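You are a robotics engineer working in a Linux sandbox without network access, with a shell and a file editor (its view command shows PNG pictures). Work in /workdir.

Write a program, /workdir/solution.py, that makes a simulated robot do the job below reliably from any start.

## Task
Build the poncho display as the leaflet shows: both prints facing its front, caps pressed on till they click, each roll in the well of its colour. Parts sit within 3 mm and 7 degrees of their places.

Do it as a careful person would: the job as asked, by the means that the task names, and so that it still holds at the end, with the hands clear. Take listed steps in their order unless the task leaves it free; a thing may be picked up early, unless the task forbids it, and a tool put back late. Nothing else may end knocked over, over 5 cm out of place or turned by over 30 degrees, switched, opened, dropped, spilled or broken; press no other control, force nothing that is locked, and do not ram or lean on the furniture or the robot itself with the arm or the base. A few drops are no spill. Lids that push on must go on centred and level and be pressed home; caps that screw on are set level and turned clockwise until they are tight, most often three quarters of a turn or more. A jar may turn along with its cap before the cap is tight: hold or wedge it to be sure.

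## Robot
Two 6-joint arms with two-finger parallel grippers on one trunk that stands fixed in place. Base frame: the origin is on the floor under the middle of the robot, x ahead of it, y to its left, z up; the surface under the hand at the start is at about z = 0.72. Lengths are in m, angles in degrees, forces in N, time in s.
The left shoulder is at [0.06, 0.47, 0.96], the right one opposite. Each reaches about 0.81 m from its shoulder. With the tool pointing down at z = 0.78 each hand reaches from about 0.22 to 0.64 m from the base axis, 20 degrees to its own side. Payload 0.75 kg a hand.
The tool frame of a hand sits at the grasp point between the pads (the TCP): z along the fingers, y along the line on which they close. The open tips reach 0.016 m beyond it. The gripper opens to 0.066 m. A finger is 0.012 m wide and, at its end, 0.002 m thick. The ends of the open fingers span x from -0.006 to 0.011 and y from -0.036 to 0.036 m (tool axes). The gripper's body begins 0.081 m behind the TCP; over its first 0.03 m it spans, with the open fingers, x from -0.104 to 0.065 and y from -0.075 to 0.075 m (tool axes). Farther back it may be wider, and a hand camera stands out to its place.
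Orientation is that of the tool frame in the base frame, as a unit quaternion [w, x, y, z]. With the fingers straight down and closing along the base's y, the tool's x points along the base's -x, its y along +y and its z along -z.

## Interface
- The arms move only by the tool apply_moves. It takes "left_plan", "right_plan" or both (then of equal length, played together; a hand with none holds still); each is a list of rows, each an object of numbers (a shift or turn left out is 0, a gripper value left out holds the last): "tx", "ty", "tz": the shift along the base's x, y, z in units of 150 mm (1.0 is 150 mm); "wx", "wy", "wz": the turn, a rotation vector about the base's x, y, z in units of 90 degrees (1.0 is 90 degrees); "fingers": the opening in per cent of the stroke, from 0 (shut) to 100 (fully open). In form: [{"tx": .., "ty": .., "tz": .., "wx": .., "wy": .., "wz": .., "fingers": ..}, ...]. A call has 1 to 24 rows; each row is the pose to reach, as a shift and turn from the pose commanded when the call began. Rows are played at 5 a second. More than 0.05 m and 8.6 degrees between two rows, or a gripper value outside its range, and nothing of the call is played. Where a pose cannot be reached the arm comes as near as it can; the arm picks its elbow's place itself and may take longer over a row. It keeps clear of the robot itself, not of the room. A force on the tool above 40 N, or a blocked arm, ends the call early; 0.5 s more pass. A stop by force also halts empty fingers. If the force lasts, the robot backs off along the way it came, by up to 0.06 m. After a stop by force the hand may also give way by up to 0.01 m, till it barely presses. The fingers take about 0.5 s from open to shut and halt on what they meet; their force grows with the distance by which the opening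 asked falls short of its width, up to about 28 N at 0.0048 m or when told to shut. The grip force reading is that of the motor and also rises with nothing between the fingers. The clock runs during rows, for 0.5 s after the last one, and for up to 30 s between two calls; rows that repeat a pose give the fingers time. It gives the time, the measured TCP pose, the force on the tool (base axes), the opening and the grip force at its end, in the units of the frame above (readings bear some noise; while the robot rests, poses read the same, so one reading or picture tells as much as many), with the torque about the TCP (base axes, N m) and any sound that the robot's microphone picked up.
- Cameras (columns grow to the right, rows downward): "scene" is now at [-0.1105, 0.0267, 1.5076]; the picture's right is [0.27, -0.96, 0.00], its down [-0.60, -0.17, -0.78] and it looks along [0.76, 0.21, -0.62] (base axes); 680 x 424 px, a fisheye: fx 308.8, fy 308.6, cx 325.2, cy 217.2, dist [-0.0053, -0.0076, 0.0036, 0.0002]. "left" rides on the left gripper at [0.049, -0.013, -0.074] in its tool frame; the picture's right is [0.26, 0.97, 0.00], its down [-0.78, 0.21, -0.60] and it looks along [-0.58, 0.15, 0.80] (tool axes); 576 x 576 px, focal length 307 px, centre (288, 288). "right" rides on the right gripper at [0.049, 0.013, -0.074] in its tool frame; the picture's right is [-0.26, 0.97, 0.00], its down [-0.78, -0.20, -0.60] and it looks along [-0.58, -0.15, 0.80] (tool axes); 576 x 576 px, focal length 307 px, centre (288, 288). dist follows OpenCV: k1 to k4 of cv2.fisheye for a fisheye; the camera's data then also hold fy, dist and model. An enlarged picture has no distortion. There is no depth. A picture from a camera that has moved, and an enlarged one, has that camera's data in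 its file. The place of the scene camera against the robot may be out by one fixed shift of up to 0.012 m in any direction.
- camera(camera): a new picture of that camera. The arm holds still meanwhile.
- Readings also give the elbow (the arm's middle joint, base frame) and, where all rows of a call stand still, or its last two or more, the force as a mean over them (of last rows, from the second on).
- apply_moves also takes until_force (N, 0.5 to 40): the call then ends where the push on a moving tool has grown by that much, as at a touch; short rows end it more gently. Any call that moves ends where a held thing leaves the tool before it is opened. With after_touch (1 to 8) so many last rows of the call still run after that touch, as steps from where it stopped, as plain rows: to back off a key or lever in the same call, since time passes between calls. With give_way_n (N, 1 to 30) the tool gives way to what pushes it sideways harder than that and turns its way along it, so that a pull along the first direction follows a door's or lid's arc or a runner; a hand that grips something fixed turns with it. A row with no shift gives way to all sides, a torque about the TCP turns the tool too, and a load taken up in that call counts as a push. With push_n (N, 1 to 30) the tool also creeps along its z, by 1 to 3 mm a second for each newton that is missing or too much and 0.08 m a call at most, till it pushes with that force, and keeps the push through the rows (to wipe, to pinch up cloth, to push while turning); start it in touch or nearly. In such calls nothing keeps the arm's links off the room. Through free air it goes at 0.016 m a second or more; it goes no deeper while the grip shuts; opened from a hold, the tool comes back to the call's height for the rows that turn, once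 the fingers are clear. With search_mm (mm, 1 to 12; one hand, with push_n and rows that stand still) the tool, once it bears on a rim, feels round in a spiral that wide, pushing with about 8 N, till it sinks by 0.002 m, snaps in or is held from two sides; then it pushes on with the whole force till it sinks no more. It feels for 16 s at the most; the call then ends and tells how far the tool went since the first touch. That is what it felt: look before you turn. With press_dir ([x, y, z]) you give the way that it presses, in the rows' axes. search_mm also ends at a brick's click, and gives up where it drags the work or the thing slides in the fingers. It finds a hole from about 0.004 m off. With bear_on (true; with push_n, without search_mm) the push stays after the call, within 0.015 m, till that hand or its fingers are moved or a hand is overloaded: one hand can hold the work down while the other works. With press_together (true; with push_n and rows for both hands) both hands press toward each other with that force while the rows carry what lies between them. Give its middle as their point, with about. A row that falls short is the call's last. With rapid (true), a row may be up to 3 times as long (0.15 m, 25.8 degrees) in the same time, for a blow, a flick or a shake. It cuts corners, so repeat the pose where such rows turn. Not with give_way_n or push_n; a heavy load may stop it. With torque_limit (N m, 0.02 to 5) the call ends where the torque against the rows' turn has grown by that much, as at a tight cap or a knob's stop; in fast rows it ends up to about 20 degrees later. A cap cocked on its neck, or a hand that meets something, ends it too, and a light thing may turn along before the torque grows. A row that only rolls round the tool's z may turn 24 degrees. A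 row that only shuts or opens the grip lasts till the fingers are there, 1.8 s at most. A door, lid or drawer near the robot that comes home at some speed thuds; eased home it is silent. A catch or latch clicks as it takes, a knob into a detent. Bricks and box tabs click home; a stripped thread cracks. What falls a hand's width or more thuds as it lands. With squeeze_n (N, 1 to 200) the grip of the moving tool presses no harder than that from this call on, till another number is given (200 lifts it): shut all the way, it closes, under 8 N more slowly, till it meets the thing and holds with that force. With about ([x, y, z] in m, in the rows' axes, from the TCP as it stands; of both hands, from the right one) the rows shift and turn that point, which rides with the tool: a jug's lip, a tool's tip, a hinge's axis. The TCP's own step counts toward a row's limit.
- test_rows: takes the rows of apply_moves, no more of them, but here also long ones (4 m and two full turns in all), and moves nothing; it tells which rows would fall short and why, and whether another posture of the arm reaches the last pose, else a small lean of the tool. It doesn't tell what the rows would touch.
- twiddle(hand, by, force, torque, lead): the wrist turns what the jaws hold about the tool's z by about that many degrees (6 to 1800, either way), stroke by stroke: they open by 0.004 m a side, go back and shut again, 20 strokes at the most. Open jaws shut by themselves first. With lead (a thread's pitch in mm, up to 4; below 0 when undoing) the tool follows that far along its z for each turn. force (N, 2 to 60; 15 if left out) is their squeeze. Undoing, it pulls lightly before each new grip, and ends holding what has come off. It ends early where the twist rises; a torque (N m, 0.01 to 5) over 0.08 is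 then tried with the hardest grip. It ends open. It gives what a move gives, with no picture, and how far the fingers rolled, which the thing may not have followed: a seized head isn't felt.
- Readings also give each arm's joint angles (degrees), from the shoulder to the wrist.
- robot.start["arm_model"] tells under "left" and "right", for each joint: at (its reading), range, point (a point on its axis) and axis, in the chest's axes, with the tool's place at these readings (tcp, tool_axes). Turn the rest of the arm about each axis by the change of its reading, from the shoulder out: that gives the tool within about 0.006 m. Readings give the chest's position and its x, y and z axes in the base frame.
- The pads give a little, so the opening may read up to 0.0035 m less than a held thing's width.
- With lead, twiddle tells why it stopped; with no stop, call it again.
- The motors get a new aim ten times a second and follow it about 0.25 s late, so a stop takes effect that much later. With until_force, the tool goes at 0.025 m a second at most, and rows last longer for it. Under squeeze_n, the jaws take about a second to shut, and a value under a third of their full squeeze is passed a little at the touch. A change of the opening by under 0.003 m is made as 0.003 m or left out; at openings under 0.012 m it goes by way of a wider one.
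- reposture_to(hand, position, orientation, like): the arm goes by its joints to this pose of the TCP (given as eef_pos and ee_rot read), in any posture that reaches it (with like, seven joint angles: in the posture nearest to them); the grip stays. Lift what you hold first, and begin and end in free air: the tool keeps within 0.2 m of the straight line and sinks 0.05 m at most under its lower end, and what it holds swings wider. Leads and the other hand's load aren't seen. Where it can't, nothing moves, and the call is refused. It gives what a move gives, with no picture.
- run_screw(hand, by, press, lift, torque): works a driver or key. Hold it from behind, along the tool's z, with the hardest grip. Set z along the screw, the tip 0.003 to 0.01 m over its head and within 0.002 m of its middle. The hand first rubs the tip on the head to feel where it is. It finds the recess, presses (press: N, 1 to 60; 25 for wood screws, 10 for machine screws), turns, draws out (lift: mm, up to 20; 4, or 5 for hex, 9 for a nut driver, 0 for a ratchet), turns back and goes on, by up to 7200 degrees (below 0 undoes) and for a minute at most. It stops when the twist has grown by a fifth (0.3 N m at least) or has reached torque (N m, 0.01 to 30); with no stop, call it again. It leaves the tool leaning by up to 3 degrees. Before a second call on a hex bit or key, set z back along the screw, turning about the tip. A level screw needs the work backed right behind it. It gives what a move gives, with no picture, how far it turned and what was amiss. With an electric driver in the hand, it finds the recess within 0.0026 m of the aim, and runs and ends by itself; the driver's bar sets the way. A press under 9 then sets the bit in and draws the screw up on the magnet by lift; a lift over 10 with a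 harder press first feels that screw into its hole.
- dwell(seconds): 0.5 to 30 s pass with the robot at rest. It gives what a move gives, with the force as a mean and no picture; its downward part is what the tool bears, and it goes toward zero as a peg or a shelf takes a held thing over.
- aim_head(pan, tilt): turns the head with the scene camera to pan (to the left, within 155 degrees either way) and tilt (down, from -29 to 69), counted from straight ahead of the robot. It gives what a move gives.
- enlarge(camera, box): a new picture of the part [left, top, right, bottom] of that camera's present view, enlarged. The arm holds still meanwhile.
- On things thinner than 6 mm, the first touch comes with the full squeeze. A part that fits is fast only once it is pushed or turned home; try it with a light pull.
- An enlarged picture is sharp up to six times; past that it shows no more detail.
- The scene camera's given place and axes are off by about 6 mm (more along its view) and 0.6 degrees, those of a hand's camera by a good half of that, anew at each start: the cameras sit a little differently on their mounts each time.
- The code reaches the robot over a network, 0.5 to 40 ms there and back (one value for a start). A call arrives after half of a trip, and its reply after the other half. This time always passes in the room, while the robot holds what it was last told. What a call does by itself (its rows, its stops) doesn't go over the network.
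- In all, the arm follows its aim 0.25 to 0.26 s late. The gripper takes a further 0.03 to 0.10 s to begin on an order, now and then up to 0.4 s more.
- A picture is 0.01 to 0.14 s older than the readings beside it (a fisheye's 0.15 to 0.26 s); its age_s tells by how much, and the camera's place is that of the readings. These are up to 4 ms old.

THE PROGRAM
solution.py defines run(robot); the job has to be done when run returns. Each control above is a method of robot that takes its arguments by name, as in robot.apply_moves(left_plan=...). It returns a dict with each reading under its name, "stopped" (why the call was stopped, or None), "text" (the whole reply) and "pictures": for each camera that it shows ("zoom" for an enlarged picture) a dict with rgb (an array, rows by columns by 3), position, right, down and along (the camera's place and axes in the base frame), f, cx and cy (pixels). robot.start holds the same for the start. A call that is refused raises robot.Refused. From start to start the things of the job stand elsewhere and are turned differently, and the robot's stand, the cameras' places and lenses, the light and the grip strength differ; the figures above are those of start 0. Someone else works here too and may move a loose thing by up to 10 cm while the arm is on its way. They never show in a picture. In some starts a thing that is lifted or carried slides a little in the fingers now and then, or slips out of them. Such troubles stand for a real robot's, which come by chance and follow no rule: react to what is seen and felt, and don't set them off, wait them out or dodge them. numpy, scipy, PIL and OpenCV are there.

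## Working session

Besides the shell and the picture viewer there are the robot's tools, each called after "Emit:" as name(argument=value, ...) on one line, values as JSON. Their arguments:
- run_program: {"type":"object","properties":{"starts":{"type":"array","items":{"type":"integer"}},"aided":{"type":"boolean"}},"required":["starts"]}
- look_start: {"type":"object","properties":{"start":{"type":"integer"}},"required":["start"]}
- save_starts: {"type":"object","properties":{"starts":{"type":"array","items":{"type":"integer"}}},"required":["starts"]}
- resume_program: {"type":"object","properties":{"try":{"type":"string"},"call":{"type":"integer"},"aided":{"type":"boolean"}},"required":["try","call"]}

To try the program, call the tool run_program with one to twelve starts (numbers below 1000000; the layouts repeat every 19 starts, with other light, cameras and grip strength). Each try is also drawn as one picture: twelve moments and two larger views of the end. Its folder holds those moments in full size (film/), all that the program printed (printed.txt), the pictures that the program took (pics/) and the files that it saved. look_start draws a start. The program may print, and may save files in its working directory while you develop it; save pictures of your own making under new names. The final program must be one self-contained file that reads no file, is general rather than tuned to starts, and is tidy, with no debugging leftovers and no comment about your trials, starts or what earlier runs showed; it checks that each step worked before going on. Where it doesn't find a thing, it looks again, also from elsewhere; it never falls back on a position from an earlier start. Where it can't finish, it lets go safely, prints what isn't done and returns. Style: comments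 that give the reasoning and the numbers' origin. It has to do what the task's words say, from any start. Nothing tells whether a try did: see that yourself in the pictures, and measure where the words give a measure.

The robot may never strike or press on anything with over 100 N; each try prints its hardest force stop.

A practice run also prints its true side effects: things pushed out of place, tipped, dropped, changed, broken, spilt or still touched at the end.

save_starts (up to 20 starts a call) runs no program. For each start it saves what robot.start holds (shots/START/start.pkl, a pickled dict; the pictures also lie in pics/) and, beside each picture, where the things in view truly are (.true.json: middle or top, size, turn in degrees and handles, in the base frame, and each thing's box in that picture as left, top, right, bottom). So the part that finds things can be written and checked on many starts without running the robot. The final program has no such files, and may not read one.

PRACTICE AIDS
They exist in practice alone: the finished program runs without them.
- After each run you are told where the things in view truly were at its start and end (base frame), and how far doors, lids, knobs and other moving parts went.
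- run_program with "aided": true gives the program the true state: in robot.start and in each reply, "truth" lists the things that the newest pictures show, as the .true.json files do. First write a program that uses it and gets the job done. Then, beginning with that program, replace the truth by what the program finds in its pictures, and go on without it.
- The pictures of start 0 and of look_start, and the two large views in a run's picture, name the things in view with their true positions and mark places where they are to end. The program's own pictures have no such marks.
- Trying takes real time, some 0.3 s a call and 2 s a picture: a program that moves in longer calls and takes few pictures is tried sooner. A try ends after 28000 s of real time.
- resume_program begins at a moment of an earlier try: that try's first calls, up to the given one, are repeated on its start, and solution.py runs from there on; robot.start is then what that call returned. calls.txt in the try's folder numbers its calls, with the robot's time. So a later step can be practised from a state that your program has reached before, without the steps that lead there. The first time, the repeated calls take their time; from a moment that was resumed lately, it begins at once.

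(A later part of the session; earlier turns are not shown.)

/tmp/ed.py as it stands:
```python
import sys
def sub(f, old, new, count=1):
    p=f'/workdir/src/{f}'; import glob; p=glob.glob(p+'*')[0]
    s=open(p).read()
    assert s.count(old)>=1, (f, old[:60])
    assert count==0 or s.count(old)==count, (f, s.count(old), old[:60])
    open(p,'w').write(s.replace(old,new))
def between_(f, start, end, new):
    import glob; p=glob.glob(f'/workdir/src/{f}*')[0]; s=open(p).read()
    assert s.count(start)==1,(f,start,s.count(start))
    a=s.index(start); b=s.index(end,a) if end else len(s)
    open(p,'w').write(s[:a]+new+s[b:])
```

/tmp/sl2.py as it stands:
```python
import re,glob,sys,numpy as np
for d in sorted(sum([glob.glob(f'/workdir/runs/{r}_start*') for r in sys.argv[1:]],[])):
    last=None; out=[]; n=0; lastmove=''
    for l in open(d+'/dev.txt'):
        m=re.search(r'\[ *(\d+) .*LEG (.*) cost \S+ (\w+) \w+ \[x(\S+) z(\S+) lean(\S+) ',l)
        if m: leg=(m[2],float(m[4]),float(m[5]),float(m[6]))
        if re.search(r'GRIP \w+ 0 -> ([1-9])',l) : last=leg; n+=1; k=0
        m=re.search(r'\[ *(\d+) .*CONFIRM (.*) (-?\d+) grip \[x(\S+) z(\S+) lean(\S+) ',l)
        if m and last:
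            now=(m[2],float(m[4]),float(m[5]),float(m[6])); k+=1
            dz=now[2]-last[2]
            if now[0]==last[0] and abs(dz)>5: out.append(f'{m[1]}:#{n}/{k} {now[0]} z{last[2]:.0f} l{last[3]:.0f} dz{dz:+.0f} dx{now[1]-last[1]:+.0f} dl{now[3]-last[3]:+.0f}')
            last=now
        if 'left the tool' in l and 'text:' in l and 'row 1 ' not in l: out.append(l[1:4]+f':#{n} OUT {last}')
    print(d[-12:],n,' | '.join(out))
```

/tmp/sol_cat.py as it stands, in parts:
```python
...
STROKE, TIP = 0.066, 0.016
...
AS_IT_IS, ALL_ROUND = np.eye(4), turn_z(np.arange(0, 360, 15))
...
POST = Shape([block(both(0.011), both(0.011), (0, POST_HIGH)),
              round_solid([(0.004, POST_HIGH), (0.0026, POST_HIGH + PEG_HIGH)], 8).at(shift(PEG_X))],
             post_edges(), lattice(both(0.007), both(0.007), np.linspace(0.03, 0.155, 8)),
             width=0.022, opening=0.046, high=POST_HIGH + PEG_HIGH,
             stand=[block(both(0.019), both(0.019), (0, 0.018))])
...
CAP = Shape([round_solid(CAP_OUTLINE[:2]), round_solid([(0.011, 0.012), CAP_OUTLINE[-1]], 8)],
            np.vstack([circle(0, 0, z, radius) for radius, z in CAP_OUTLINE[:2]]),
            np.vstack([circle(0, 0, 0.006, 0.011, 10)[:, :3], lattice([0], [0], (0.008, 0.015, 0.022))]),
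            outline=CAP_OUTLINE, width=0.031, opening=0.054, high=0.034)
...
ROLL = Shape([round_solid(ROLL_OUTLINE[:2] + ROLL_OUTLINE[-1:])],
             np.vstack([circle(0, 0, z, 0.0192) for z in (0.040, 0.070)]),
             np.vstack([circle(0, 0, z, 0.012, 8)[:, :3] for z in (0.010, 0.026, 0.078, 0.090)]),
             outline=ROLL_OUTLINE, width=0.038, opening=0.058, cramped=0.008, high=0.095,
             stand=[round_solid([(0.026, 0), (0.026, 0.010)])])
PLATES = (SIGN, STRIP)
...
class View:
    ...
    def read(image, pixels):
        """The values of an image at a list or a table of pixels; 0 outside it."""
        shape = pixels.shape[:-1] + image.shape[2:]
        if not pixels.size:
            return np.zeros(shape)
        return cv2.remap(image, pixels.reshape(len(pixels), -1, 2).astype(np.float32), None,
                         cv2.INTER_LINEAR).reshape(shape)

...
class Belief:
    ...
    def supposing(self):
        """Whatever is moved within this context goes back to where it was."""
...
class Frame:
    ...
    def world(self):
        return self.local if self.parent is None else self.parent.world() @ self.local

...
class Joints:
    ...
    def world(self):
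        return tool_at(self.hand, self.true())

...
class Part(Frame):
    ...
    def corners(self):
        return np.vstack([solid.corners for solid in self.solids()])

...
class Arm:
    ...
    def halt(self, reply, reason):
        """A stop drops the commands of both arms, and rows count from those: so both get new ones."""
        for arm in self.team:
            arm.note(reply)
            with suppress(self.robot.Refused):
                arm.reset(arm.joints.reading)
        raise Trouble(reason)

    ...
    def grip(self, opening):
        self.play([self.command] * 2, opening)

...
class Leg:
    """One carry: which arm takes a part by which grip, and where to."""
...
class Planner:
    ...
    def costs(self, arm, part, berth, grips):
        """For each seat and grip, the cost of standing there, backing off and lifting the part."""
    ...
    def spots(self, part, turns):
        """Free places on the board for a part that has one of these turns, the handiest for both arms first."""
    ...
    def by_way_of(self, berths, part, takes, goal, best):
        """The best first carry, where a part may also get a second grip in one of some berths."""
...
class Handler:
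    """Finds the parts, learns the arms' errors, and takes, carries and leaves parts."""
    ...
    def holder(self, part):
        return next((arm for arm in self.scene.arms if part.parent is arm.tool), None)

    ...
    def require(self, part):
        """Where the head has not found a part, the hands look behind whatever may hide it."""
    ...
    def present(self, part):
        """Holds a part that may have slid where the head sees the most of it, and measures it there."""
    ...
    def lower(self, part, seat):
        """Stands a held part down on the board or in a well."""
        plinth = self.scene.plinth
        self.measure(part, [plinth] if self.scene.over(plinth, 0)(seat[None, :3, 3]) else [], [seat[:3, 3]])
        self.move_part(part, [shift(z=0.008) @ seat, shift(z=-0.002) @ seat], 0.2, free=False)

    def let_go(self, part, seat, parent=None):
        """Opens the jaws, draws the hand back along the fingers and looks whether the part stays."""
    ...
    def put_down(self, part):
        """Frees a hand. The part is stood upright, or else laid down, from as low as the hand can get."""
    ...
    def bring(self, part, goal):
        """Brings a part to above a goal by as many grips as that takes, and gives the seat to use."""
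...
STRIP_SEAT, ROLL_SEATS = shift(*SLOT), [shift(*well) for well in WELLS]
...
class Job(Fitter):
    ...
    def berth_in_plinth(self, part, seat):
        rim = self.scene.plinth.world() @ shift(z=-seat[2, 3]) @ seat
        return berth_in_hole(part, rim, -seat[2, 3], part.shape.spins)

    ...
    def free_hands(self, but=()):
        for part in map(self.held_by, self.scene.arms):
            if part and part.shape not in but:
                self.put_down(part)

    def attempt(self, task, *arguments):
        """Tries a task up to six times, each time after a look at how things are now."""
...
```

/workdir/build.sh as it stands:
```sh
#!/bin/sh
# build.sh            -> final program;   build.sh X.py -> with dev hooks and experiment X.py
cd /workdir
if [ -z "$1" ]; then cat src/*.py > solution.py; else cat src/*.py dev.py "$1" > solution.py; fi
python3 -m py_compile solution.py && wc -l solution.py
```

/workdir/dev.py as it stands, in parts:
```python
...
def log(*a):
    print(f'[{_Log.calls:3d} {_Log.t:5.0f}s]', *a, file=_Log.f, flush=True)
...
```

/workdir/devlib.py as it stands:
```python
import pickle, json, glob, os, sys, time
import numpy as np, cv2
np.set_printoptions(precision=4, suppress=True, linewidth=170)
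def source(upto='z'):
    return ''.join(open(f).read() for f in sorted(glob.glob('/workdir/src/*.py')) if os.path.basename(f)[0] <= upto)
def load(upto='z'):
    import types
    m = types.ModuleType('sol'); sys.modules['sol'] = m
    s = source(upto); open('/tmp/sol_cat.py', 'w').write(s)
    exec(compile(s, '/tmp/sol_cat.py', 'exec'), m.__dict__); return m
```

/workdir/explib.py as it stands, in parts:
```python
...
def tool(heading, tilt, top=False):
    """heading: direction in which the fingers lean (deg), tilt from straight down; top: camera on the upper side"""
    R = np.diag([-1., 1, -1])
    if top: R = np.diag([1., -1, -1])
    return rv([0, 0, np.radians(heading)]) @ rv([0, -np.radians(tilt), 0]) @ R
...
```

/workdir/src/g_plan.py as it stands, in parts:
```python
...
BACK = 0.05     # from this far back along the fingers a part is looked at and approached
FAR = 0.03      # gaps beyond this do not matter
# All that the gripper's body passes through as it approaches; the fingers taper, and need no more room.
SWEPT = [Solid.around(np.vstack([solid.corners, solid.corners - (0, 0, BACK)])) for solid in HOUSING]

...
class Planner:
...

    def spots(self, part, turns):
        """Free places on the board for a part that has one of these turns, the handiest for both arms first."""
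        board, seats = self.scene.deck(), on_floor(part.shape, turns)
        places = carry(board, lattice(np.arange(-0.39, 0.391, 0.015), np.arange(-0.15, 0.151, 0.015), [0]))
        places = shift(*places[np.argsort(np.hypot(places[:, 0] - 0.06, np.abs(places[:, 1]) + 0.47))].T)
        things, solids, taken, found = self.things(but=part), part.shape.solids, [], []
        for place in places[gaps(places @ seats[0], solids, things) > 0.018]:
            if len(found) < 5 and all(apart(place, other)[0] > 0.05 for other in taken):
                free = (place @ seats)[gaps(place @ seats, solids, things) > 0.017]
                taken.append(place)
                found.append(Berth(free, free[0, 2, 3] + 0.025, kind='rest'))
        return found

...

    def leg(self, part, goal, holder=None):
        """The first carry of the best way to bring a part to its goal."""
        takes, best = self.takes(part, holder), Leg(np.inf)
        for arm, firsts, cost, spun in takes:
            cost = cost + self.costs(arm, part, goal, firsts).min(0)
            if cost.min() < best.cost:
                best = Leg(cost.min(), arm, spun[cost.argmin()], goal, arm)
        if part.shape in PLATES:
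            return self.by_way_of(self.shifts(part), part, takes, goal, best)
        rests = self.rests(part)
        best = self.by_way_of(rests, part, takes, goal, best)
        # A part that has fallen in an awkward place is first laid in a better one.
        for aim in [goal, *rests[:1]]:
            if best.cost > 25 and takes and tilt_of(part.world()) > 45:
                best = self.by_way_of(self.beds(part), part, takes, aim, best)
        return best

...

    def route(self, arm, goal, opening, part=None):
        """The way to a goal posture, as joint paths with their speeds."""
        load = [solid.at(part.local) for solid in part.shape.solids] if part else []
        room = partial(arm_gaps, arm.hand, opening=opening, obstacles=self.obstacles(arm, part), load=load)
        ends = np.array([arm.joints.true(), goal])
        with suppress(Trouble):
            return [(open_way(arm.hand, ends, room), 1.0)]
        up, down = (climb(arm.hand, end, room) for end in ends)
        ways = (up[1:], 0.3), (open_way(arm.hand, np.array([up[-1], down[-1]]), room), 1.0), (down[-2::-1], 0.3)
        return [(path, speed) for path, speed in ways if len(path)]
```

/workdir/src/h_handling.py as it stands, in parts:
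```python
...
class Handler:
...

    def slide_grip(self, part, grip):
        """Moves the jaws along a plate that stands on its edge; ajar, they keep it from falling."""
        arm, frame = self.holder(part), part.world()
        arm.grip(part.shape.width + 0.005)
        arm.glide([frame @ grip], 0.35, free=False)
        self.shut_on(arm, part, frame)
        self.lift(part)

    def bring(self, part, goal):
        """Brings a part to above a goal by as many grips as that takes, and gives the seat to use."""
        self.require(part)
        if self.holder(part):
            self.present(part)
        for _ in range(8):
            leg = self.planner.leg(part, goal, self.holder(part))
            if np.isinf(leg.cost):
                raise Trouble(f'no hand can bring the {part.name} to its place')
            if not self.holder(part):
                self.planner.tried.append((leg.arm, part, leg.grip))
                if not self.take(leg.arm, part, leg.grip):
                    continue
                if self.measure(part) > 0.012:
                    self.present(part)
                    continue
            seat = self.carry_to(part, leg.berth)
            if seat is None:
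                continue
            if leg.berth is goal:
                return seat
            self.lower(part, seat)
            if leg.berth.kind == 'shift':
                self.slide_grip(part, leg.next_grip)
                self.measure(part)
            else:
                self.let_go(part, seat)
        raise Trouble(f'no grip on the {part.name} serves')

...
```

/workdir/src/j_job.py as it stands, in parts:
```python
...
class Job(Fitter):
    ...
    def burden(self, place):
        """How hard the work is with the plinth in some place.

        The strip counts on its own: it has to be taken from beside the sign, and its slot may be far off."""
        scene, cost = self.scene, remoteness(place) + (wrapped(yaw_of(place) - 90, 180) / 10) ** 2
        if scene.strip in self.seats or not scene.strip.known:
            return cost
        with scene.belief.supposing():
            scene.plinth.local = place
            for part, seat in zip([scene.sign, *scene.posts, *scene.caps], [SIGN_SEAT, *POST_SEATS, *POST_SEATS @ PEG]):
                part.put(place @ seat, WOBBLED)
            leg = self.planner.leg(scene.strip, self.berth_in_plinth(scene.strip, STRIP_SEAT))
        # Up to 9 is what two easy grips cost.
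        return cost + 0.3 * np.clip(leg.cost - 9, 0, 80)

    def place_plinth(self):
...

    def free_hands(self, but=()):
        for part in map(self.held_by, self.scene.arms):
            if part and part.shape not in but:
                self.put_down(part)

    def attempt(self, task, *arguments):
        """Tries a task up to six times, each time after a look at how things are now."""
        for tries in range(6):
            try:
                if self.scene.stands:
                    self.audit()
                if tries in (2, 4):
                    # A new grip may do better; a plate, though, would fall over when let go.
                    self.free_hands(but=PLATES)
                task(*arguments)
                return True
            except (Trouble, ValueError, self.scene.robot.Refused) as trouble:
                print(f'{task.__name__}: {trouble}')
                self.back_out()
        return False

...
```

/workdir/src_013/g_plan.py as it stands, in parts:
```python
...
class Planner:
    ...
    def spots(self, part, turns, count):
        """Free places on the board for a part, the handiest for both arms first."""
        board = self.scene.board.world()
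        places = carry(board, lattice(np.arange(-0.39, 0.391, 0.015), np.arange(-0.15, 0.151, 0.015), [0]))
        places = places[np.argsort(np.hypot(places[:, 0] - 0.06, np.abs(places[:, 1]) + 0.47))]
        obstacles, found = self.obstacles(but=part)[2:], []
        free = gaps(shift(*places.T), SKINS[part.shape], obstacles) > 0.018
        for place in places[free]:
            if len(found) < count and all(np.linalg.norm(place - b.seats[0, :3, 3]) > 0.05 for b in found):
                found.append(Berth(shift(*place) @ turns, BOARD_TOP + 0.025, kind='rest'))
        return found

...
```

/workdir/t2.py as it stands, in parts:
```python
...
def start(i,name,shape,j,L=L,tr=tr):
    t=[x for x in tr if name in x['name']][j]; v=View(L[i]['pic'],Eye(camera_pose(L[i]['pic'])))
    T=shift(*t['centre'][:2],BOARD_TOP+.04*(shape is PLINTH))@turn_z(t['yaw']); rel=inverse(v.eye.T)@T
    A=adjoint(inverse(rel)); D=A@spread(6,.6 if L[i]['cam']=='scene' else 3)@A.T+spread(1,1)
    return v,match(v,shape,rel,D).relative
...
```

```bash
cd /workdir && cat > /tmp/e4.py <<'EOF'
exec(open('/tmp/ed.py').read())
sub('g_', '''    def spots(self, part, turns):
''', '''    def spots(self, part, turns, count=5):
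''')
sub('g_', "if len(found) < 5 and all(", "if len(found) < count and all(")
between_('g_', '''    def leg(self, part, goal, holder=None):
''', '''        if part.shape in PLATES:
            return self.by_way_of(self.shifts''', '''    def direct(self, part, takes, goal):
        """The best way to bring a part to its goal with one grip."""
        best = Leg(np.inf)
        for arm, firsts, cost, spun in takes:
            cost = cost + self.costs(arm, part, goal, firsts).min(0)
            if cost.min() < best.cost:
                best = Leg(cost.min(), arm, spun[cost.argmin()], goal, arm)
        return best

    def leg(self, part, goal, holder=None):
        """The first carry of the best way to bring a part to its goal."""
        takes = self.takes(part, holder)
        best = self.direct(part, takes, goal)
''')
sub('g_', "if best.cost > 25 and takes and", "if best.cost > AWKWARD and takes and")
sub('g_', '''FAR = 0.03      # gaps beyond this do not matter
''', '''FAR = 0.03      # gaps beyond this do not matter
AWKWARD = 25    # a carry that costs so much leaves the hand under 2 mm of room, or nearly at full stretch
''')
sub('g_', '''    def route(self, arm, goal, opening, part=None):
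''', '''    def neighbour(self, part):
        """The loose roll nearest to a part, if any: being tall, it is the likeliest to be in a hand's way."""
        rolls = [roll for roll in self.scene.rolls if roll.known and roll.parent is None and roll is not part]
        return min(rolls, key=lambda roll: np.linalg.norm(part.corners() - roll.world()[:3, 3], axis=1).min(),
                   default=None)

    def cost_without(self, roll, part, goal, stands=None):
        """Of bringing a part to its goal, were a roll gone or standing elsewhere."""
        with self.scene.belief.supposing():
            if roll:
                roll.known, roll.local = stands is not None, stands
            return self.leg(part, goal).cost

    def clearing(self, part, goal):
        """A roll and a place to stand it aside, such that a part is no longer awkward to bring; or None."""
        roll = self.neighbour(part)
        if roll and self.cost_without(roll, part, goal) < AWKWARD:
            takes = self.takes(roll, None)
            totals = [(cost + self.cost_without(roll, part, goal, berth.seats[0]), berth)
                      for berth in self.spots(roll, ALL_ROUND, count=20)
                      if (cost := self.direct(roll, takes, berth).cost) < AWKWARD / 2]
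            total, berth = min(totals, key=lambda entry: entry[0], default=(np.inf, None))
            if total < AWKWARD + 5:
                return roll, berth
        return None

    def route(self, arm, goal, opening, part=None):
''')
sub('h_', '''    def slide_grip(self, part, grip):
''', '''    def free_hands(self, but=()):
        for part in map(self.held_by, self.scene.arms):
            if part and part not in but:
                self.put_down(part)

    def make_room(self, part, goal):
        """Stands a roll aside that keeps the hands from a part; tells whether there was one."""
        if clearing := self.planner.clearing(part, goal):
            roll, berth = clearing
            seat = self.bring(roll, berth)
            self.lower(roll, seat)
            self.let_go(roll, seat)
        return bool(clearing)

    def slide_grip(self, part, grip):
''')
sub('h_', '''        self.require(part)
        if self.holder(part):
            self.present(part)
        for _ in range(8):
            leg = self.planner.leg(part, goal, self.holder(part))
''', '''        self.free_hands(but=[part])
        self.require(part)
        if self.holder(part):
            self.present(part)
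        for _ in range(8):
            leg = self.planner.leg(part, goal, self.holder(part))
            if leg.cost > AWKWARD + 5 and not self.holder(part) and self.make_room(part, goal):
                continue
''')
between_('j_', '''    def free_hands(self, but=()):
''', '''    def attempt(''', '')
sub('j_', "self.free_hands(but=PLATES)", "self.free_hands(but=[self.scene.sign, self.scene.strip])")
sub('j_', '''            leg = self.planner.leg(scene.strip, self.berth_in_plinth(scene.strip, STRIP_SEAT))
        # Up to 9 is what two easy grips cost.
        return cost + 0.3 * np.clip(leg.cost - 9, 0, 80)
''', '''            strip = self.planner.cost_without(self.planner.neighbour(scene.strip), scene.strip,
                                              self.berth_in_plinth(scene.strip, STRIP_SEAT))
        # Up to 9 is what two easy grips cost.
        return cost + 0.3 * np.clip(strip - 9, 0, 80)
''')
EOF
python3 /tmp/e4.py && python3 dry.py 14 109 204 2>&1 | cut -c1-900
```

```text
The display is built.
14 sim 750s cpu 32s slide38->(0.529,0.028) pos:R5[x0 z130 l60]r pos:L0[x0 z90 l49] pos:R1[x0 z110 l25] sig:R9[x-45 z120 l11]s sig:R1[x-67 z120 l44r] cap:R9[x1 z19 l0]r cap:L4[x1 z22 l30] cap:R1[x-1 z20 l10] str:L38[x53 z33 l0]s red:L0[x0 z55 l31]r str:L14[x-27 z33 l0]s str:L6[x80 z33 l44] slide30->(0.499,0.028) ora:L13[x0 z55 l12r]r ora:R8[x-0 z76 l70] red:R2[x0 z55 l58] yel:L16[x1 z90 l52] gre:L12[x-2 z93 l22] blu:L5[x-4 z65 l70r] pur:L1[x0 z55 l67]
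The display is built.
109 sim 747s cpu 32s slide38->(0.529,0.028) pos:R5[x0 z130 l60]r pos:L0[x0 z90 l49] pos:R1[x0 z110 l25] sig:R9[x-45 z120 l11]s sig:R1[x-67 z120 l44r] cap:R9[x1 z19 l0]r cap:L4[x1 z22 l30] cap:R1[x-1 z20 l10] str:L38[x53 z33 l0]s red:L0[x0 z55 l31]r str:L14[x-27 z33 l0]s str:L6[x80 z33 l44] slide30->(0.499,0.028) ora:L13[x0 z55 l12r]r ora:R8[x-0 z76 l70] red:R2[x0 z55 l58] yel:L16[x1 z90 l52] gre:L12[x-2 z93 l22] blu:L5[x-4 z65 l70r] pur:L1[x0 z55 l67]
The display is built.
204 sim 750s cpu 32s slide38->(0.529,0.028) pos:R5[x0 z130 l60]r pos:L0[x0 z90 l49] pos:R1[x0 z110 l25] sig:R9[x-45 z120 l11]s sig:R1[x-67 z120 l44r] cap:R9[x1 z19 l0]r cap:L4[x1 z22 l30] cap:R1[x-1 z20 l10] str:L38[x53 z33 l0]s red:L0[x0 z55 l31]r str:L14[x-27 z33 l0]s str:L6[x80 z33 l44] slide30->(0.499,0.028) ora:L13[x0 z55 l12r]r ora:R8[x-0 z76 l70] red:R2[x0 z55 l58] yel:L16[x1 z90 l52] gre:L12[x-2 z93 l22] blu:L5[x-4 z65 l70r] pur:L1[x0 z55 l67]
```

```bash
cd /workdir && cat > x3.py <<'EOF'

# ---- practice only: open the jaws during some carries, to try the recovery
_rng = None; _dropped = set(); _want = [None]
_P_DROP = {ROLL: 0.45, CAP: 0.5, POST: 0.35}
_carry = Handler.carry_to
def _carry2(self, part, berth):
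    global _rng
    if _rng is None: _rng = np.random.default_rng(int(abs(self.scene.robot.start['left_eef_pos'][0] * 1e4 + self.scene.robot.start['right_eef_pos'][1] * 1e7)))
    if part not in _dropped:
        _dropped.add(part)
        if _rng.random() < _P_DROP.get(part.shape, 0): _want[0] = (self.holder(part), int(_rng.integers(2, 16)), part.name)
    try: return _carry(self, part, berth)
    finally: _want[0] = None
Handler.carry_to = _carry2
_play = Arm.play
def _play2(self, commands, opening=None):
    if _want[0] and _want[0][0] is self and len(commands) > 8:
        _, k, name = _want[0]; _want[0] = None; k = min(k, len(commands) - 5)
        _play(self, commands[:k]); log('FORCED DROP', name, self.tool.world()[:3, 3].round(3))
        _play(self, commands[k:k + 2], STROKE)
        self.halt(_play(self, [self.command] * 2, 0), 'let go for practice')
    return _play(self, commands, opening)
Arm.play = _play2
EOF
./build.sh x3.py && cp -r src src_021
```

```text
2736 solution.py
```

Emit:
run_program(starts=[90,102,88,46,80,99,94,113], aided=true)

```text
start 90: the program ran to its end; ended at 217 s after 179 calls; force stops 0; side effects: none; picture: runs/021_start90/film.png
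truly, at the start (base frame, m): display plinth middle [0.567, 0.033, 0.749], turned 70.0 degrees; display sign middle [0.509, -0.172, 0.797], turned -180.0 degrees; shelf strip middle [0.389, 0.048, 0.749], turned -90.0 degrees; grooved post middle [0.584, -0.252, 0.812], turned -180.0 degrees; grooved post middle [0.499, -0.252, 0.812], turned -180.0 degrees; red poncho roll middle [0.403, 0.288, 0.776], turned -90.0 degrees; orange poncho roll middle [0.583, 0.288, 0.776], turned -90.0 degrees; yellow poncho roll middle [0.493, 0.288, 0.776], turned -90.0 degrees; green poncho roll middle [0.403, 0.378, 0.776], turned -90.0 degrees; blue poncho roll middle [0.583, 0.378, 0.776], turned -90.0 degrees; purple poncho roll middle [0.493, 0.378, 0.776], turned -90.0 degrees; drop cap middle [0.39, -0.221, 0.746], turned -77.0 degrees; drop cap middle [0.39, -0.287, 0.746], turned -46.0 degrees; grey parts board middle [0.504, 0.048, 0.733], turned -90.0 degrees
truly, at the end (base frame, m): display plinth middle [0.528, 0.034, 0.749], turned 89.0 degrees; display sign middle [0.508, -0.172, 0.797], turned -180.0 degrees; shelf strip middle [0.388, 0.047, 0.749], turned -90.0 degrees; grooved post middle [0.583, -0.252, 0.812], turned -180.0 degrees; grooved post middle [0.576, -0.221, 0.74], turned -89.0 degrees; red poncho roll middle [0.403, 0.287, 0.776], turned -90.0 degrees; orange poncho roll middle [0.583, 0.288, 0.776], turned -90.0 degrees; yellow poncho roll middle [0.493, 0.288, 0.776], turned -90.0 degrees; green poncho roll middle [0.402, 0.377, 0.776], turned -90.0 degrees; blue poncho roll middle [0.582, 0.378, 0.776], turned -90.0 degrees; purple poncho roll middle [0.492, 0.378, 0.776], turned -90.0 degrees; drop cap middle [0.389, -0.222, 0.746],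 turned -77.0 degrees; drop cap middle [0.389, -0.288, 0.746], turned -46.0 degrees
fit_post: let go for practice
fit_post: no hand can bring the post to its place
fit_post: no hand can bring the post to its place
fit_post: no hand can bring the post to its place
fit_post: no hand can bring the post to its place
fit_post: no hand can bring the post to its place
fit_post: no hand can bring the post to its place
fit_post: no hand can bring the post to its place
fit_post: no hand can bring the post to its place
fit_post: no hand can bring the post to its place
fit_post: no hand can bring the post to its place
fit_post: no hand can bring the post to its place
fit_post: no hand can bring the post to its place
fit_post: no hand can bring the post to its place
fit_post: no hand can bring the post to its place
fit_post: no hand can bring the post to its place
fit_post: no hand can bring the post to its place
fit_post: no hand can bring the post to its place
fit_post: no hand can bring the post to its place
fit_post: no hand can bring the post to its place
fit_post: no hand can bring the post to its place
fit_post: no hand can bring the post to its place
fit_post: no hand can bring the post to its place
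fit_post: no hand can bring the post to its place
Not in place: sign, red roll, orange roll, yellow roll, green roll, blue roll, purple roll, strip, post, post, cap, cap

start 102: the program ran to its end; ended at 2167 s after 1337 calls; force stops 0; side effects: none; picture: runs/021_start102/film.png
truly, at the start (base frame, m): display plinth middle [0.486, 0.116, 0.749], turned -60.0 degrees; display sign middle [0.444, -0.127, 0.797], turned 180.0 degrees; shelf strip middle [0.325, 0.093, 0.749], turned -90.0 degrees; grooved post middle [0.519, -0.207, 0.812], turned 180.0 degrees; grooved post middle [0.434, -0.207, 0.812], turned 180.0 degrees; red poncho roll middle [0.341, 0.333, 0.776], turned -90.0 degrees; orange poncho roll middle [0.521, 0.333, 0.776], turned -90.0 degrees; yellow poncho roll middle [0.431, 0.333, 0.776], turned -90.0 degrees; green poncho roll middle [0.341, 0.423, 0.776], turned -90.0 degrees; blue poncho roll middle [0.521, 0.423, 0.776], turned -90.0 degrees; purple poncho roll middle [0.431, 0.423, 0.776], turned -90.0 degrees; drop cap middle [0.347, -0.164, 0.746], turned 73.0 degrees; drop cap middle [0.338, -0.262, 0.746], turned 90.0 degrees; grey parts board middle [0.44, 0.093, 0.733], turned -90.0 degrees
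truly, at the end (base frame, m): display plinth middle [0.439, 0.072, 0.749], turned -88.0 degrees; display sign middle [0.489, 0.073, 0.837], turned -88.0 degrees; shelf strip middle [0.381, 0.069, 0.777], turned -88.0 degrees; grooved post middle [0.484, 0.213, 0.832], turned -88.0 degrees; grooved post middle [0.493, -0.066, 0.832], turned 92.0 degrees; red poncho roll middle [0.424, 0.195, 0.796], turned -118.0 degrees; orange poncho roll middle [0.687, 0.326, 0.739], turned 178.0 degrees; yellow poncho roll middle [0.427, 0.096, 0.796], turned 17.0 degrees; green poncho roll middle [0.429, 0.045, 0.796], turned 2.0 degrees; blue poncho roll middle [0.43, -0.004, 0.796], turned 146.0 degrees; purple poncho roll middle [0.431, -0.053, 0.796], turned -147.0 degrees; drop cap middle [0.484, 0.215, 0.925], turned 31.0 degrees; drop cap middle [0.493, -0.068, 0.924], turned -148.0 degrees
fit_roll: let go for practice
fit_roll: let go for practice
fit_roll: the orange roll is not where it should be
fit_roll: the orange roll is not where it should be
fit_roll: the orange roll is not where it should be
fit_roll: the orange roll is not where it should be
fit_roll: the orange roll is not where it should be
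fit_roll: the orange roll is not where it should be
fit_roll: the orange roll is not where it should be
fit_roll: the orange roll is not where it should be
fit_roll: the orange roll is not where it should be
fit_roll: the jaws shut to 0 mm on the orange roll
fit_roll: no hand can bring the orange roll to its place
fit_roll: no hand can bring the orange roll to its place
Not in place: orange roll

start 88: the program ran to its end; ended at 211 s after 177 calls; force stops 0; side effects: none; picture: runs/021_start88/film.png
truly, at the start (base frame, m): display plinth middle [0.548, -0.01, 0.749], turned -88.0 degrees; display sign middle [0.45, -0.272, 0.797], turned -179.0 degrees; shelf strip middle [0.327, -0.054, 0.749], turned -89.0 degrees; grooved post middle [0.526, -0.351, 0.812], turned -179.0 degrees; grooved post middle [0.441, -0.352, 0.812], turned -179.0 degrees; red poncho roll middle [0.339, 0.187, 0.776], turned -89.0 degrees; orange poncho roll middle [0.519, 0.189, 0.776], turned -89.0 degrees; yellow poncho roll middle [0.429, 0.188, 0.776], turned -89.0 degrees; green poncho roll middle [0.337, 0.277, 0.776], turned -89.0 degrees; blue poncho roll middle [0.517, 0.279, 0.776], turned -89.0 degrees; purple poncho roll middle [0.427, 0.278, 0.776], turned -89.0 degrees; drop cap middle [0.329, -0.342, 0.746], turned -7.0 degrees; drop cap middle [0.347, -0.408, 0.746], turned 91.0 degrees; grey parts board middle [0.442, -0.052, 0.733], turned -89.0 degrees; poncho display leaflet middle [0.774, -0.109, 0.853], turned -92.0 degrees
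truly, at the end (base frame, m): display plinth middle [0.436, -0.02, 0.749], turned -90.0 degrees; display sign middle [0.448, -0.268, 0.797], turned -179.0 degrees; shelf strip middle [0.325, -0.054, 0.749], turned -89.0 degrees; grooved post middle [0.513, -0.311, 0.812], turned -175.0 degrees; grooved post middle [0.439, -0.353, 0.812], turned -179.0 degrees; red poncho roll middle [0.336, 0.186, 0.776], turned -89.0 degrees; orange poncho roll middle [0.516, 0.189, 0.776], turned -89.0 degrees; yellow poncho roll middle [0.426, 0.187, 0.776], turned -89.0 degrees; green poncho roll middle [0.335, 0.276, 0.776], turned -89.0 degrees; blue poncho roll middle [0.515, 0.279, 0.776], turned -89.0 degrees; purple poncho roll middle [0.425, 0.277, 0.776], turned -89.0 degrees; drop cap middle [0.327, -0.342, 0.746], turned -7.0 degrees; drop cap middle [0.344, -0.409, 0.746], turned 91.0 degrees
fit_post: let go for practice
fit_post: no hand can bring the post to its place
fit_post: no hand can bring the post to its place
fit_post: no hand can bring the post to its place
fit_post: no hand can bring the post to its place
fit_post: no hand can bring the post to its place
fit_post: no hand can bring the post to its place
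fit_post: no hand can bring the post to its place
fit_post: no hand can bring the post to its place
fit_post: no hand can bring the post to its place
fit_post: no hand can bring the post to its place
fit_post: no hand can bring the post to its place
fit_post: no hand can bring the post to its place
fit_post: no hand can bring the post to its place
fit_post: no hand can bring the post to its place
fit_post: no hand can bring the post to its place
fit_post: no hand can bring the post to its place
fit_post: no hand can bring the post to its place
fit_post: no hand can bring the post to its place
fit_post: no hand can bring the post to its place
fit_post: no hand can bring the post to its place
fit_post: no hand can bring the post to its place
fit_post: no hand can bring the post to its place
fit_post: no hand can bring the post to its place
Not in place: sign, red roll, orange roll, yellow roll, green roll, blue roll, purple roll, strip, post, post, cap, cap

start 46: the program ran to its end; ended at 1309 s after 737 calls; force stops 0; side effects: none; picture: runs/021_start46/film.png
truly, at the start (base frame, m): display plinth middle [0.55, 0.01, 0.749], turned -90.0 degrees; display sign middle [0.505, -0.21, 0.797], turned -180.0 degrees; shelf strip middle [0.385, 0.01, 0.749], turned -90.0 degrees; grooved post middle [0.58, -0.29, 0.812], turned 180.0 degrees; grooved post middle [0.495, -0.29, 0.812], turned 180.0 degrees; red poncho roll middle [0.4, 0.25, 0.776], turned -90.0 degrees; orange poncho roll middle [0.58, 0.25, 0.776], turned -90.0 degrees; yellow poncho roll middle [0.49, 0.25, 0.776], turned -90.0 degrees; green poncho roll middle [0.4, 0.34, 0.776], turned -90.0 degrees; blue poncho roll middle [0.58, 0.34, 0.776], turned -90.0 degrees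; purple poncho roll middle [0.49, 0.34, 0.776], turned -90.0 degrees; drop cap middle [0.4, -0.275, 0.746], turned 90.0 degrees; drop cap middle [0.41, -0.348, 0.746], turned -33.0 degrees; grey parts board middle [0.5, 0.01, 0.733], turned -90.0 degrees
truly, at the end (base frame, m): display plinth middle [0.496, 0.002, 0.749], turned -90.0 degrees; display sign middle [0.546, 0.003, 0.837], turned -90.0 degrees; shelf strip middle [0.439, 0.001, 0.777], turned -90.0 degrees; grooved post middle [0.546, 0.142, 0.832], turned -90.0 degrees; grooved post middle [0.547, -0.138, 0.832], turned 90.0 degrees; red poncho roll middle [0.484, 0.126, 0.796], turned 103.0 degrees; orange poncho roll middle [0.484, 0.076, 0.796], turned 21.0 degrees; yellow poncho roll middle [0.485, 0.026, 0.796], turned -64.0 degrees; green poncho roll middle [0.485, -0.024, 0.796], turned 2.0 degrees; blue poncho roll middle [0.486, -0.074, 0.796], turned -74.0 degrees; purple poncho roll middle [0.486, -0.123, 0.796], turned -104.0 degrees; drop cap middle [0.546, 0.144, 0.924], turned 166.0 degrees; drop cap middle [0.547, -0.14, 0.925], turned 89.0 degrees
fit_post: let go for practice
fit_sign: the sign has slid in the fingers
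fit_roll: let go for practice
fit_roll: let go for practice
The display is built.

start 80: the program ran to its end; ended at 464 s after 278 calls; force stops 0; side effects: none; picture: runs/021_start80/film.png
truly, at the start (base frame, m): display plinth middle [0.543, -0.042, 0.749], turned -90.0 degrees; display sign middle [0.499, -0.262, 0.797], turned -180.0 degrees; shelf strip middle [0.378, -0.043, 0.749], turned -90.0 degrees; grooved post middle [0.575, -0.342, 0.812], turned -180.0 degrees; grooved post middle [0.49, -0.342, 0.812], turned -180.0 degrees; red poncho roll middle [0.392, 0.197, 0.776], turned -90.0 degrees; orange poncho roll middle [0.572, 0.198, 0.776], turned -90.0 degrees; yellow poncho roll middle [0.482, 0.198, 0.776], turned -90.0 degrees; green poncho roll middle [0.391, 0.287, 0.776], turned -90.0 degrees; blue poncho roll middle [0.571, 0.288, 0.776], turned -90.0 degrees; purple poncho roll middle [0.481, 0.288, 0.776], turned -90.0 degrees; drop cap middle [0.394, -0.327, 0.746], turned 90.0 degrees; drop cap middle [0.395, -0.397, 0.746], turned 90.0 degrees; grey parts board middle [0.493, -0.042, 0.733], turned -90.0 degrees
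truly, at the end (base frame, m): display plinth middle [0.489, -0.011, 0.749], turned -90.0 degrees; display sign middle [0.498, -0.257, 0.797], turned -180.0 degrees; shelf strip middle [0.377, -0.041, 0.749], turned -90.0 degrees; grooved post middle [0.538, 0.129, 0.832], turned -90.0 degrees; grooved post middle [0.575, -0.309, 0.74], turned -94.0 degrees; red poncho roll middle [0.39, 0.199, 0.776], turned -90.0 degrees; orange poncho roll middle [0.57, 0.2, 0.776], turned -90.0 degrees; yellow poncho roll middle [0.48, 0.199, 0.776], turned -90.0 degrees; green poncho roll middle [0.39, 0.289, 0.776], turned -90.0 degrees; blue poncho roll middle [0.57, 0.29, 0.776], turned -90.0 degrees; purple poncho roll middle [0.48, 0.289, 0.776], turned -90.0 degrees; drop cap middle [0.393, -0.326, 0.746], turned 90.0 degrees; drop cap middle [0.394, -0.396, 0.746], turned 90.0 degrees
fit_post: let go for practice
fit_post: no hand can bring the post to its place
fit_post: no hand can bring the post to its place
fit_post: no hand can bring the post to its place
fit_post: no hand can bring the post to its place
fit_post: no hand can bring the post to its place
fit_post: no hand can bring the post to its place
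fit_post: no hand can bring the post to its place
fit_post: no hand can bring the post to its place
fit_post: no hand can bring the post to its place
fit_post: no hand can bring the post to its place
fit_post: no hand can bring the post to its place
Not in place: sign, red roll, orange roll, yellow roll, green roll, blue roll, purple roll, strip, post, cap, cap

start 99: the program ran to its end; ended at 2244 s after 1127 calls; force stops 0; side effects: display red on the floor; picture: runs/021_start99/film.png
truly, at the start (base frame, m): display plinth middle [0.543, -0.041, 0.749], turned -90.0 degrees; display sign middle [0.499, -0.262, 0.797], turned -180.0 degrees; shelf strip middle [0.378, -0.042, 0.749], turned -90.0 degrees; grooved post middle [0.575, -0.341, 0.812], turned -180.0 degrees; grooved post middle [0.49, -0.342, 0.812], turned -180.0 degrees; red poncho roll middle [0.392, 0.198, 0.776], turned -90.0 degrees; orange poncho roll middle [0.572, 0.199, 0.776], turned -90.0 degrees; yellow poncho roll middle [0.482, 0.198, 0.776], turned -90.0 degrees; green poncho roll middle [0.391, 0.288, 0.776], turned -90.0 degrees; blue poncho roll middle [0.571, 0.289, 0.776], turned -90.0 degrees; purple poncho roll middle [0.481, 0.288, 0.776], turned -90.0 degrees; drop cap middle [0.395, -0.327, 0.746], turned 90.0 degrees; drop cap middle [0.395, -0.397, 0.746], turned 90.0 degrees; grey parts board middle [0.493, -0.042, 0.733], turned -90.0 degrees
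truly, at the end (base frame, m): display plinth middle [0.488, -0.012, 0.749], turned -89.0 degrees; display sign middle [0.538, -0.011, 0.837], turned -89.0 degrees; shelf strip middle [0.431, -0.012, 0.777], turned -89.0 degrees; grooved post middle [0.537, 0.129, 0.832], turned -89.0 degrees; grooved post middle [0.54, -0.152, 0.832], turned 91.0 degrees; red poncho roll middle [-0.062, 0.408, 0.019], turned -117.0 degrees; orange poncho roll middle [0.477, 0.062, 0.796], turned -73.0 degrees; yellow poncho roll middle [0.477, 0.012, 0.796], turned 8.0 degrees; green poncho roll middle [0.477, -0.038, 0.796], turned 2.0 degrees; blue poncho roll middle [0.478, -0.088, 0.796], turned -93.0 degrees; purple poncho roll middle [0.479, -0.137, 0.796], turned -135.0 degrees; drop cap middle [0.537, 0.13, 0.925], turned -119.0 degrees; drop cap middle [0.54, -0.154, 0.924], turned 33.0 degrees
fit_roll: let go for practice
fit_roll: let go for practice
fit_roll: let go for practice
fit_roll: let go for practice
fit_roll: the red roll is nowhere to be seen
fit_roll: the red roll is nowhere to be seen
fit_roll: the red roll is nowhere to be seen
fit_roll: the red roll is nowhere to be seen
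fit_roll: the red roll is nowhere to be seen
fit_roll: the red roll is nowhere to be seen
fit_roll: the red roll is nowhere to be seen
fit_roll: the red roll is nowhere to be seen
fit_roll: the red roll is nowhere to be seen
fit_roll: the red roll is nowhere to be seen
fit_roll: the red roll is nowhere to be seen
Not in place: red roll

start 94: the program ran to its end; ended at 250 s after 200 calls; force stops 0; side effects: none; picture: runs/021_start94/film.png
truly, at the start (base frame, m): display plinth middle [0.599, -0.077, 0.749], turned -94.0 degrees; display sign middle [0.493, -0.33, 0.797], turned -180.0 degrees; shelf strip middle [0.373, -0.11, 0.749], turned -90.0 degrees; grooved post middle [0.568, -0.41, 0.812], turned -180.0 degrees; grooved post middle [0.483, -0.41, 0.812], turned -180.0 degrees; red poncho roll middle [0.388, 0.13, 0.776], turned -90.0 degrees; orange poncho roll middle [0.568, 0.13, 0.776], turned -90.0 degrees; yellow poncho roll middle [0.478, 0.13, 0.776], turned -90.0 degrees; green poncho roll middle [0.388, 0.22, 0.776], turned -90.0 degrees; blue poncho roll middle [0.568, 0.22, 0.776], turned -90.0 degrees; purple poncho roll middle [0.478, 0.22, 0.776], turned -90.0 degrees; drop cap middle [0.388, -0.395, 0.746], turned 90.0 degrees; drop cap middle [0.386, -0.454, 0.746], turned 89.0 degrees; grey parts board middle [0.488, -0.11, 0.733], turned -90.0 degrees
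truly, at the end (base frame, m): display plinth middle [0.485, -0.076, 0.749], turned -91.0 degrees; display sign middle [0.492, -0.33, 0.797], turned -180.0 degrees; shelf strip middle [0.372, -0.11, 0.749], turned -90.0 degrees; grooved post middle [0.517, -0.285, 0.74], turned 128.0 degrees; grooved post middle [0.482, -0.41, 0.812], turned -180.0 degrees; red poncho roll middle [0.386, 0.13, 0.776], turned -90.0 degrees; orange poncho roll middle [0.566, 0.13, 0.776], turned -90.0 degrees; yellow poncho roll middle [0.476, 0.13, 0.776], turned -90.0 degrees; green poncho roll middle [0.386, 0.22, 0.776], turned -90.0 degrees; blue poncho roll middle [0.566, 0.22, 0.776], turned -90.0 degrees; purple poncho roll middle [0.476, 0.22, 0.776], turned -90.0 degrees; drop cap middle [0.387, -0.395, 0.746], turned 90.0 degrees; drop cap middle [0.385, -0.454, 0.746], turned 89.0 degrees
fit_post: let go for practice
fit_post: no hand can bring the post to its place
fit_post: no hand can bring the post to its place
fit_post: no hand can bring the post to its place
fit_post: no hand can bring the post to its place
fit_post: no hand can bring the post to its place
fit_post: no hand can bring the post to its place
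fit_post: no hand can bring the post to its place
fit_post: no hand can bring the post to its place
fit_post: no hand can bring the post to its place
fit_post: no hand can bring the post to its place
fit_post: no hand can bring the post to its place
fit_post: no hand can bring the post to its place
fit_post: no hand can bring the post to its place
fit_post: no hand can bring the post to its place
fit_post: no hand can bring the post to its place
fit_post: no hand can bring the post to its place
fit_post: no hand can bring the post to its place
fit_post: no hand can bring the post to its place
fit_post: no hand can bring the post to its place
fit_post: no hand can bring the post to its place
fit_post: no hand can bring the post to its place
fit_post: no hand can bring the post to its place
fit_post: no hand can bring the post to its place
Not in place: sign, red roll, orange roll, yellow roll, green roll, blue roll, purple roll, strip, post, post, cap, cap

start 113: the program ran to its end; ended at 449 s after 303 calls; force stops 0; side effects: none; picture: runs/021_start113/film.png
truly, at the start (base frame, m): display plinth middle [0.599, -0.077, 0.749], turned -94.0 degrees; display sign middle [0.493, -0.33, 0.797], turned -180.0 degrees; shelf strip middle [0.373, -0.11, 0.749], turned -90.0 degrees; grooved post middle [0.568, -0.41, 0.812], turned -180.0 degrees; grooved post middle [0.483, -0.41, 0.812], turned -180.0 degrees; red poncho roll middle [0.388, 0.13, 0.776], turned -90.0 degrees; orange poncho roll middle [0.568, 0.13, 0.776], turned -90.0 degrees; yellow poncho roll middle [0.478, 0.13, 0.776], turned -90.0 degrees; green poncho roll middle [0.388, 0.22, 0.776], turned -90.0 degrees; blue poncho roll middle [0.568, 0.22, 0.776],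 turned -90.0 degrees; purple poncho roll middle [0.478, 0.22, 0.776], turned -90.0 degrees; drop cap middle [0.388, -0.395, 0.746], turned 90.0 degrees; drop cap middle [0.386, -0.454, 0.746], turned 89.0 degrees; grey parts board middle [0.488, -0.11, 0.733], turned -90.0 degrees
truly, at the end (base frame, m): display plinth middle [0.484, -0.071, 0.749], turned -91.0 degrees; display sign middle [0.491, -0.326, 0.797], turned -180.0 degrees; shelf strip middle [0.371, -0.11, 0.749], turned -90.0 degrees; grooved post middle [0.536, 0.068, 0.832], turned -91.0 degrees; grooved post middle [0.46, -0.364, 0.822], turned 172.0 degrees; red poncho roll middle [0.386, 0.13, 0.776], turned -90.0 degrees; orange poncho roll middle [0.566, 0.13, 0.776], turned -90.0 degrees; yellow poncho roll middle [0.476, 0.13, 0.776], turned -90.0 degrees; green poncho roll middle [0.386, 0.22, 0.776], turned -90.0 degrees; blue poncho roll middle [0.566, 0.22, 0.776], turned -90.0 degrees; purple poncho roll middle [0.476, 0.22, 0.776], turned -90.0 degrees; drop cap middle [0.387, -0.395, 0.746], turned 90.0 degrees; drop cap middle [0.385, -0.454, 0.746], turned 89.0 degrees
fit_post: let go for practice
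fit_post: stopped in row 6 (left hand): the held thing left the tool; the commanded pose is now the measured one
fit_post: the post does not sit right
fit_post: let go for practice
fit_post: no hand can bring the post to its place
fit_post: no hand can bring the post to its place
fit_post: no hand can bring the post to its place
fit_post: no hand can bring the post to its place
fit_post: no hand can bring the post to its place
fit_post: no hand can bring the post to its place
fit_post: no hand can bring the post to its place
fit_post: no hand can bring the post to its place
fit_post: no hand can bring the post to its place
fit_post: no hand can bring the post to its place
fit_post: no hand can bring the post to its place
Not in place: sign, red roll, orange roll, yellow roll, green roll, blue roll, purple roll, strip, post, cap, cap
```

```bash
cd /workdir && python3 /tmp/sl2.py 015 016 017 018 019 020 021 | grep -o "start[0-9]* \|[0-9]*:#[0-9]* OUT ([^)]*)" | tr '\n' ' ' | sed 's/start[0-9]* \(start[0-9]* \)*\(start[0-9]* \)/\2/g'; echo; ls -d runs/01[5-9]_* runs/02* | wc -l; grep -c "LEG" runs/02[01]*/dev.txt | head -3; ls runs/021_start88/film | head -20
```

```text
start38  start40  start41  start42  start44  start45  start46  start49  start50  start52  start55  start56  start55  start57  start59  start60  291:#7 OUT ('cap', -2.0, 20.0, 10.0) start61  start63  start64  start65  start68  280:#6 OUT ('cap', -1.0, 20.0, 10.0) start71  start74  start75  start55  start61  start71  start76  start77  start79  start80  start87  start88  start90  start92  start94  start102  430:#12 OUT ('yellow roll', 0.0, 75.0, 15.0) start103  start107  start109  655:#19 OUT ('blue roll', -0.0, 75.0, 76.0) start113  start46  start71  start80  start88  392:#11 OUT ('green roll', -3.0, 80.0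, 35.0) start90  start94  start99  start102  start113  195:#2 OUT ('post', 0.0, 133.0, 74.0) start46  start80  start88  start90  start94  start99  
56
runs/020_start102/dev.txt:34
runs/020_start103/dev.txt:25
runs/020_start107/dev.txt:23
00_0s.png
01_18s.png
02_35s.png
03_61s.png
04_73s.png
05_93s.png
06_104s.png
07_123s.png
08_138s.png
09_164s.png
10_183s.png
11_211s.png
```

```bash
cd /workdir && cat > /tmp/ends.py <<'EOF'
import sys,glob,cv2,numpy as np
ims=[]
for r in sys.argv[1:]:
    im=cv2.imread(f'/workdir/runs/{r}/film.png'); h,w=im.shape[:2]; print(im.shape)
    ims.append(im)
EOF
python3 /tmp/ends.py 021_start90; for s in 90 88 80 94 113 102; do grep -n "FORCED\|FIND" runs/021_start$s/dev.txt | sed -n '15,22p' | cut -c1-130; echo; done
```

```text
(1000, 1280, 3)
285:[133   176s] FORCED DROP post [ 0.51 -0.2   1.08]
326:[147   188s] FIND post not found 2.7s cpu
349:[150   188s] FIND post at [0.489, -0.22, 0.746] yaw 88 tilt 90 9.2s cpu

233:[132   168s] FORCED DROP post [ 0.53 -0.36  0.96]
274:[146   181s] FIND post not found 2.5s cpu
289:[147   181s] FIND post at [0.501, -0.346, 0.739] yaw 134 tilt 94 6.6s cpu

376:[174   261s] FORCED DROP post [ 0.51 -0.29  1.01]
407:[187   273s] FIND post not found 0.5s cpu
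420:[190   273s] FIND post not found 9.4s cpu
421:[190   273s] FIND post not found 0.2s cpu
422:[190   273s] FIND post not found 0.1s cpu
435:[193   273s] FIND post not found 5.7s cpu
450:[199   296s] FIND post not found 1.5s cpu
463:[202   296s] FIND post not found 1.7s cpu

268:[154   205s] FORCED DROP post [ 0.57 -0.31  0.96]
308:[168   218s] FIND post not found 3.3s cpu
331:[171   218s] FIND post at [0.595, -0.293, 0.737] yaw -24 tilt 90 10.4s cpu

289:[168   225s] FORCED DROP post [ 0.46 -0.11  0.98]
326:[182   239s] FIND post not found 2.3s cpu
340:[185   239s] FIND post not found 11.3s cpu
355:[186   239s] FIND post at [0.471, -0.12, 0.779] yaw 13 tilt 90 2.8s cpu
439:[207   284s] FIND post not found 2.4s cpu
452:[210   284s] FIND post not found 8.4s cpu
467:[211   284s] FIND post at [0.467, -0.117, 0.778] yaw -14 tilt 91 2.3s cpu
686:[273   418s] FORCED DROP post [ 0.46 -0.4   0.91]

854:[360   572s] FORCED DROP purple roll [0.45 0.39 1.05]
896:[376   584s] FIND orange roll not found 1.5s cpu
903:[379   584s] FIND orange roll not found 6.8s cpu
910:[382   584s] FIND orange roll not found 1.6s cpu
911:[382   584s] FIND orange roll not found 0.0s cpu
918:[385   584s] FIND orange roll not found 3.9s cpu
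928:[390   584s] FIND purple roll not found 1.5s cpu
935:[391   584s] FIND purple roll at [0.453, 0.31, 0.753] yaw -44 tilt 90 1.0s cpu
```

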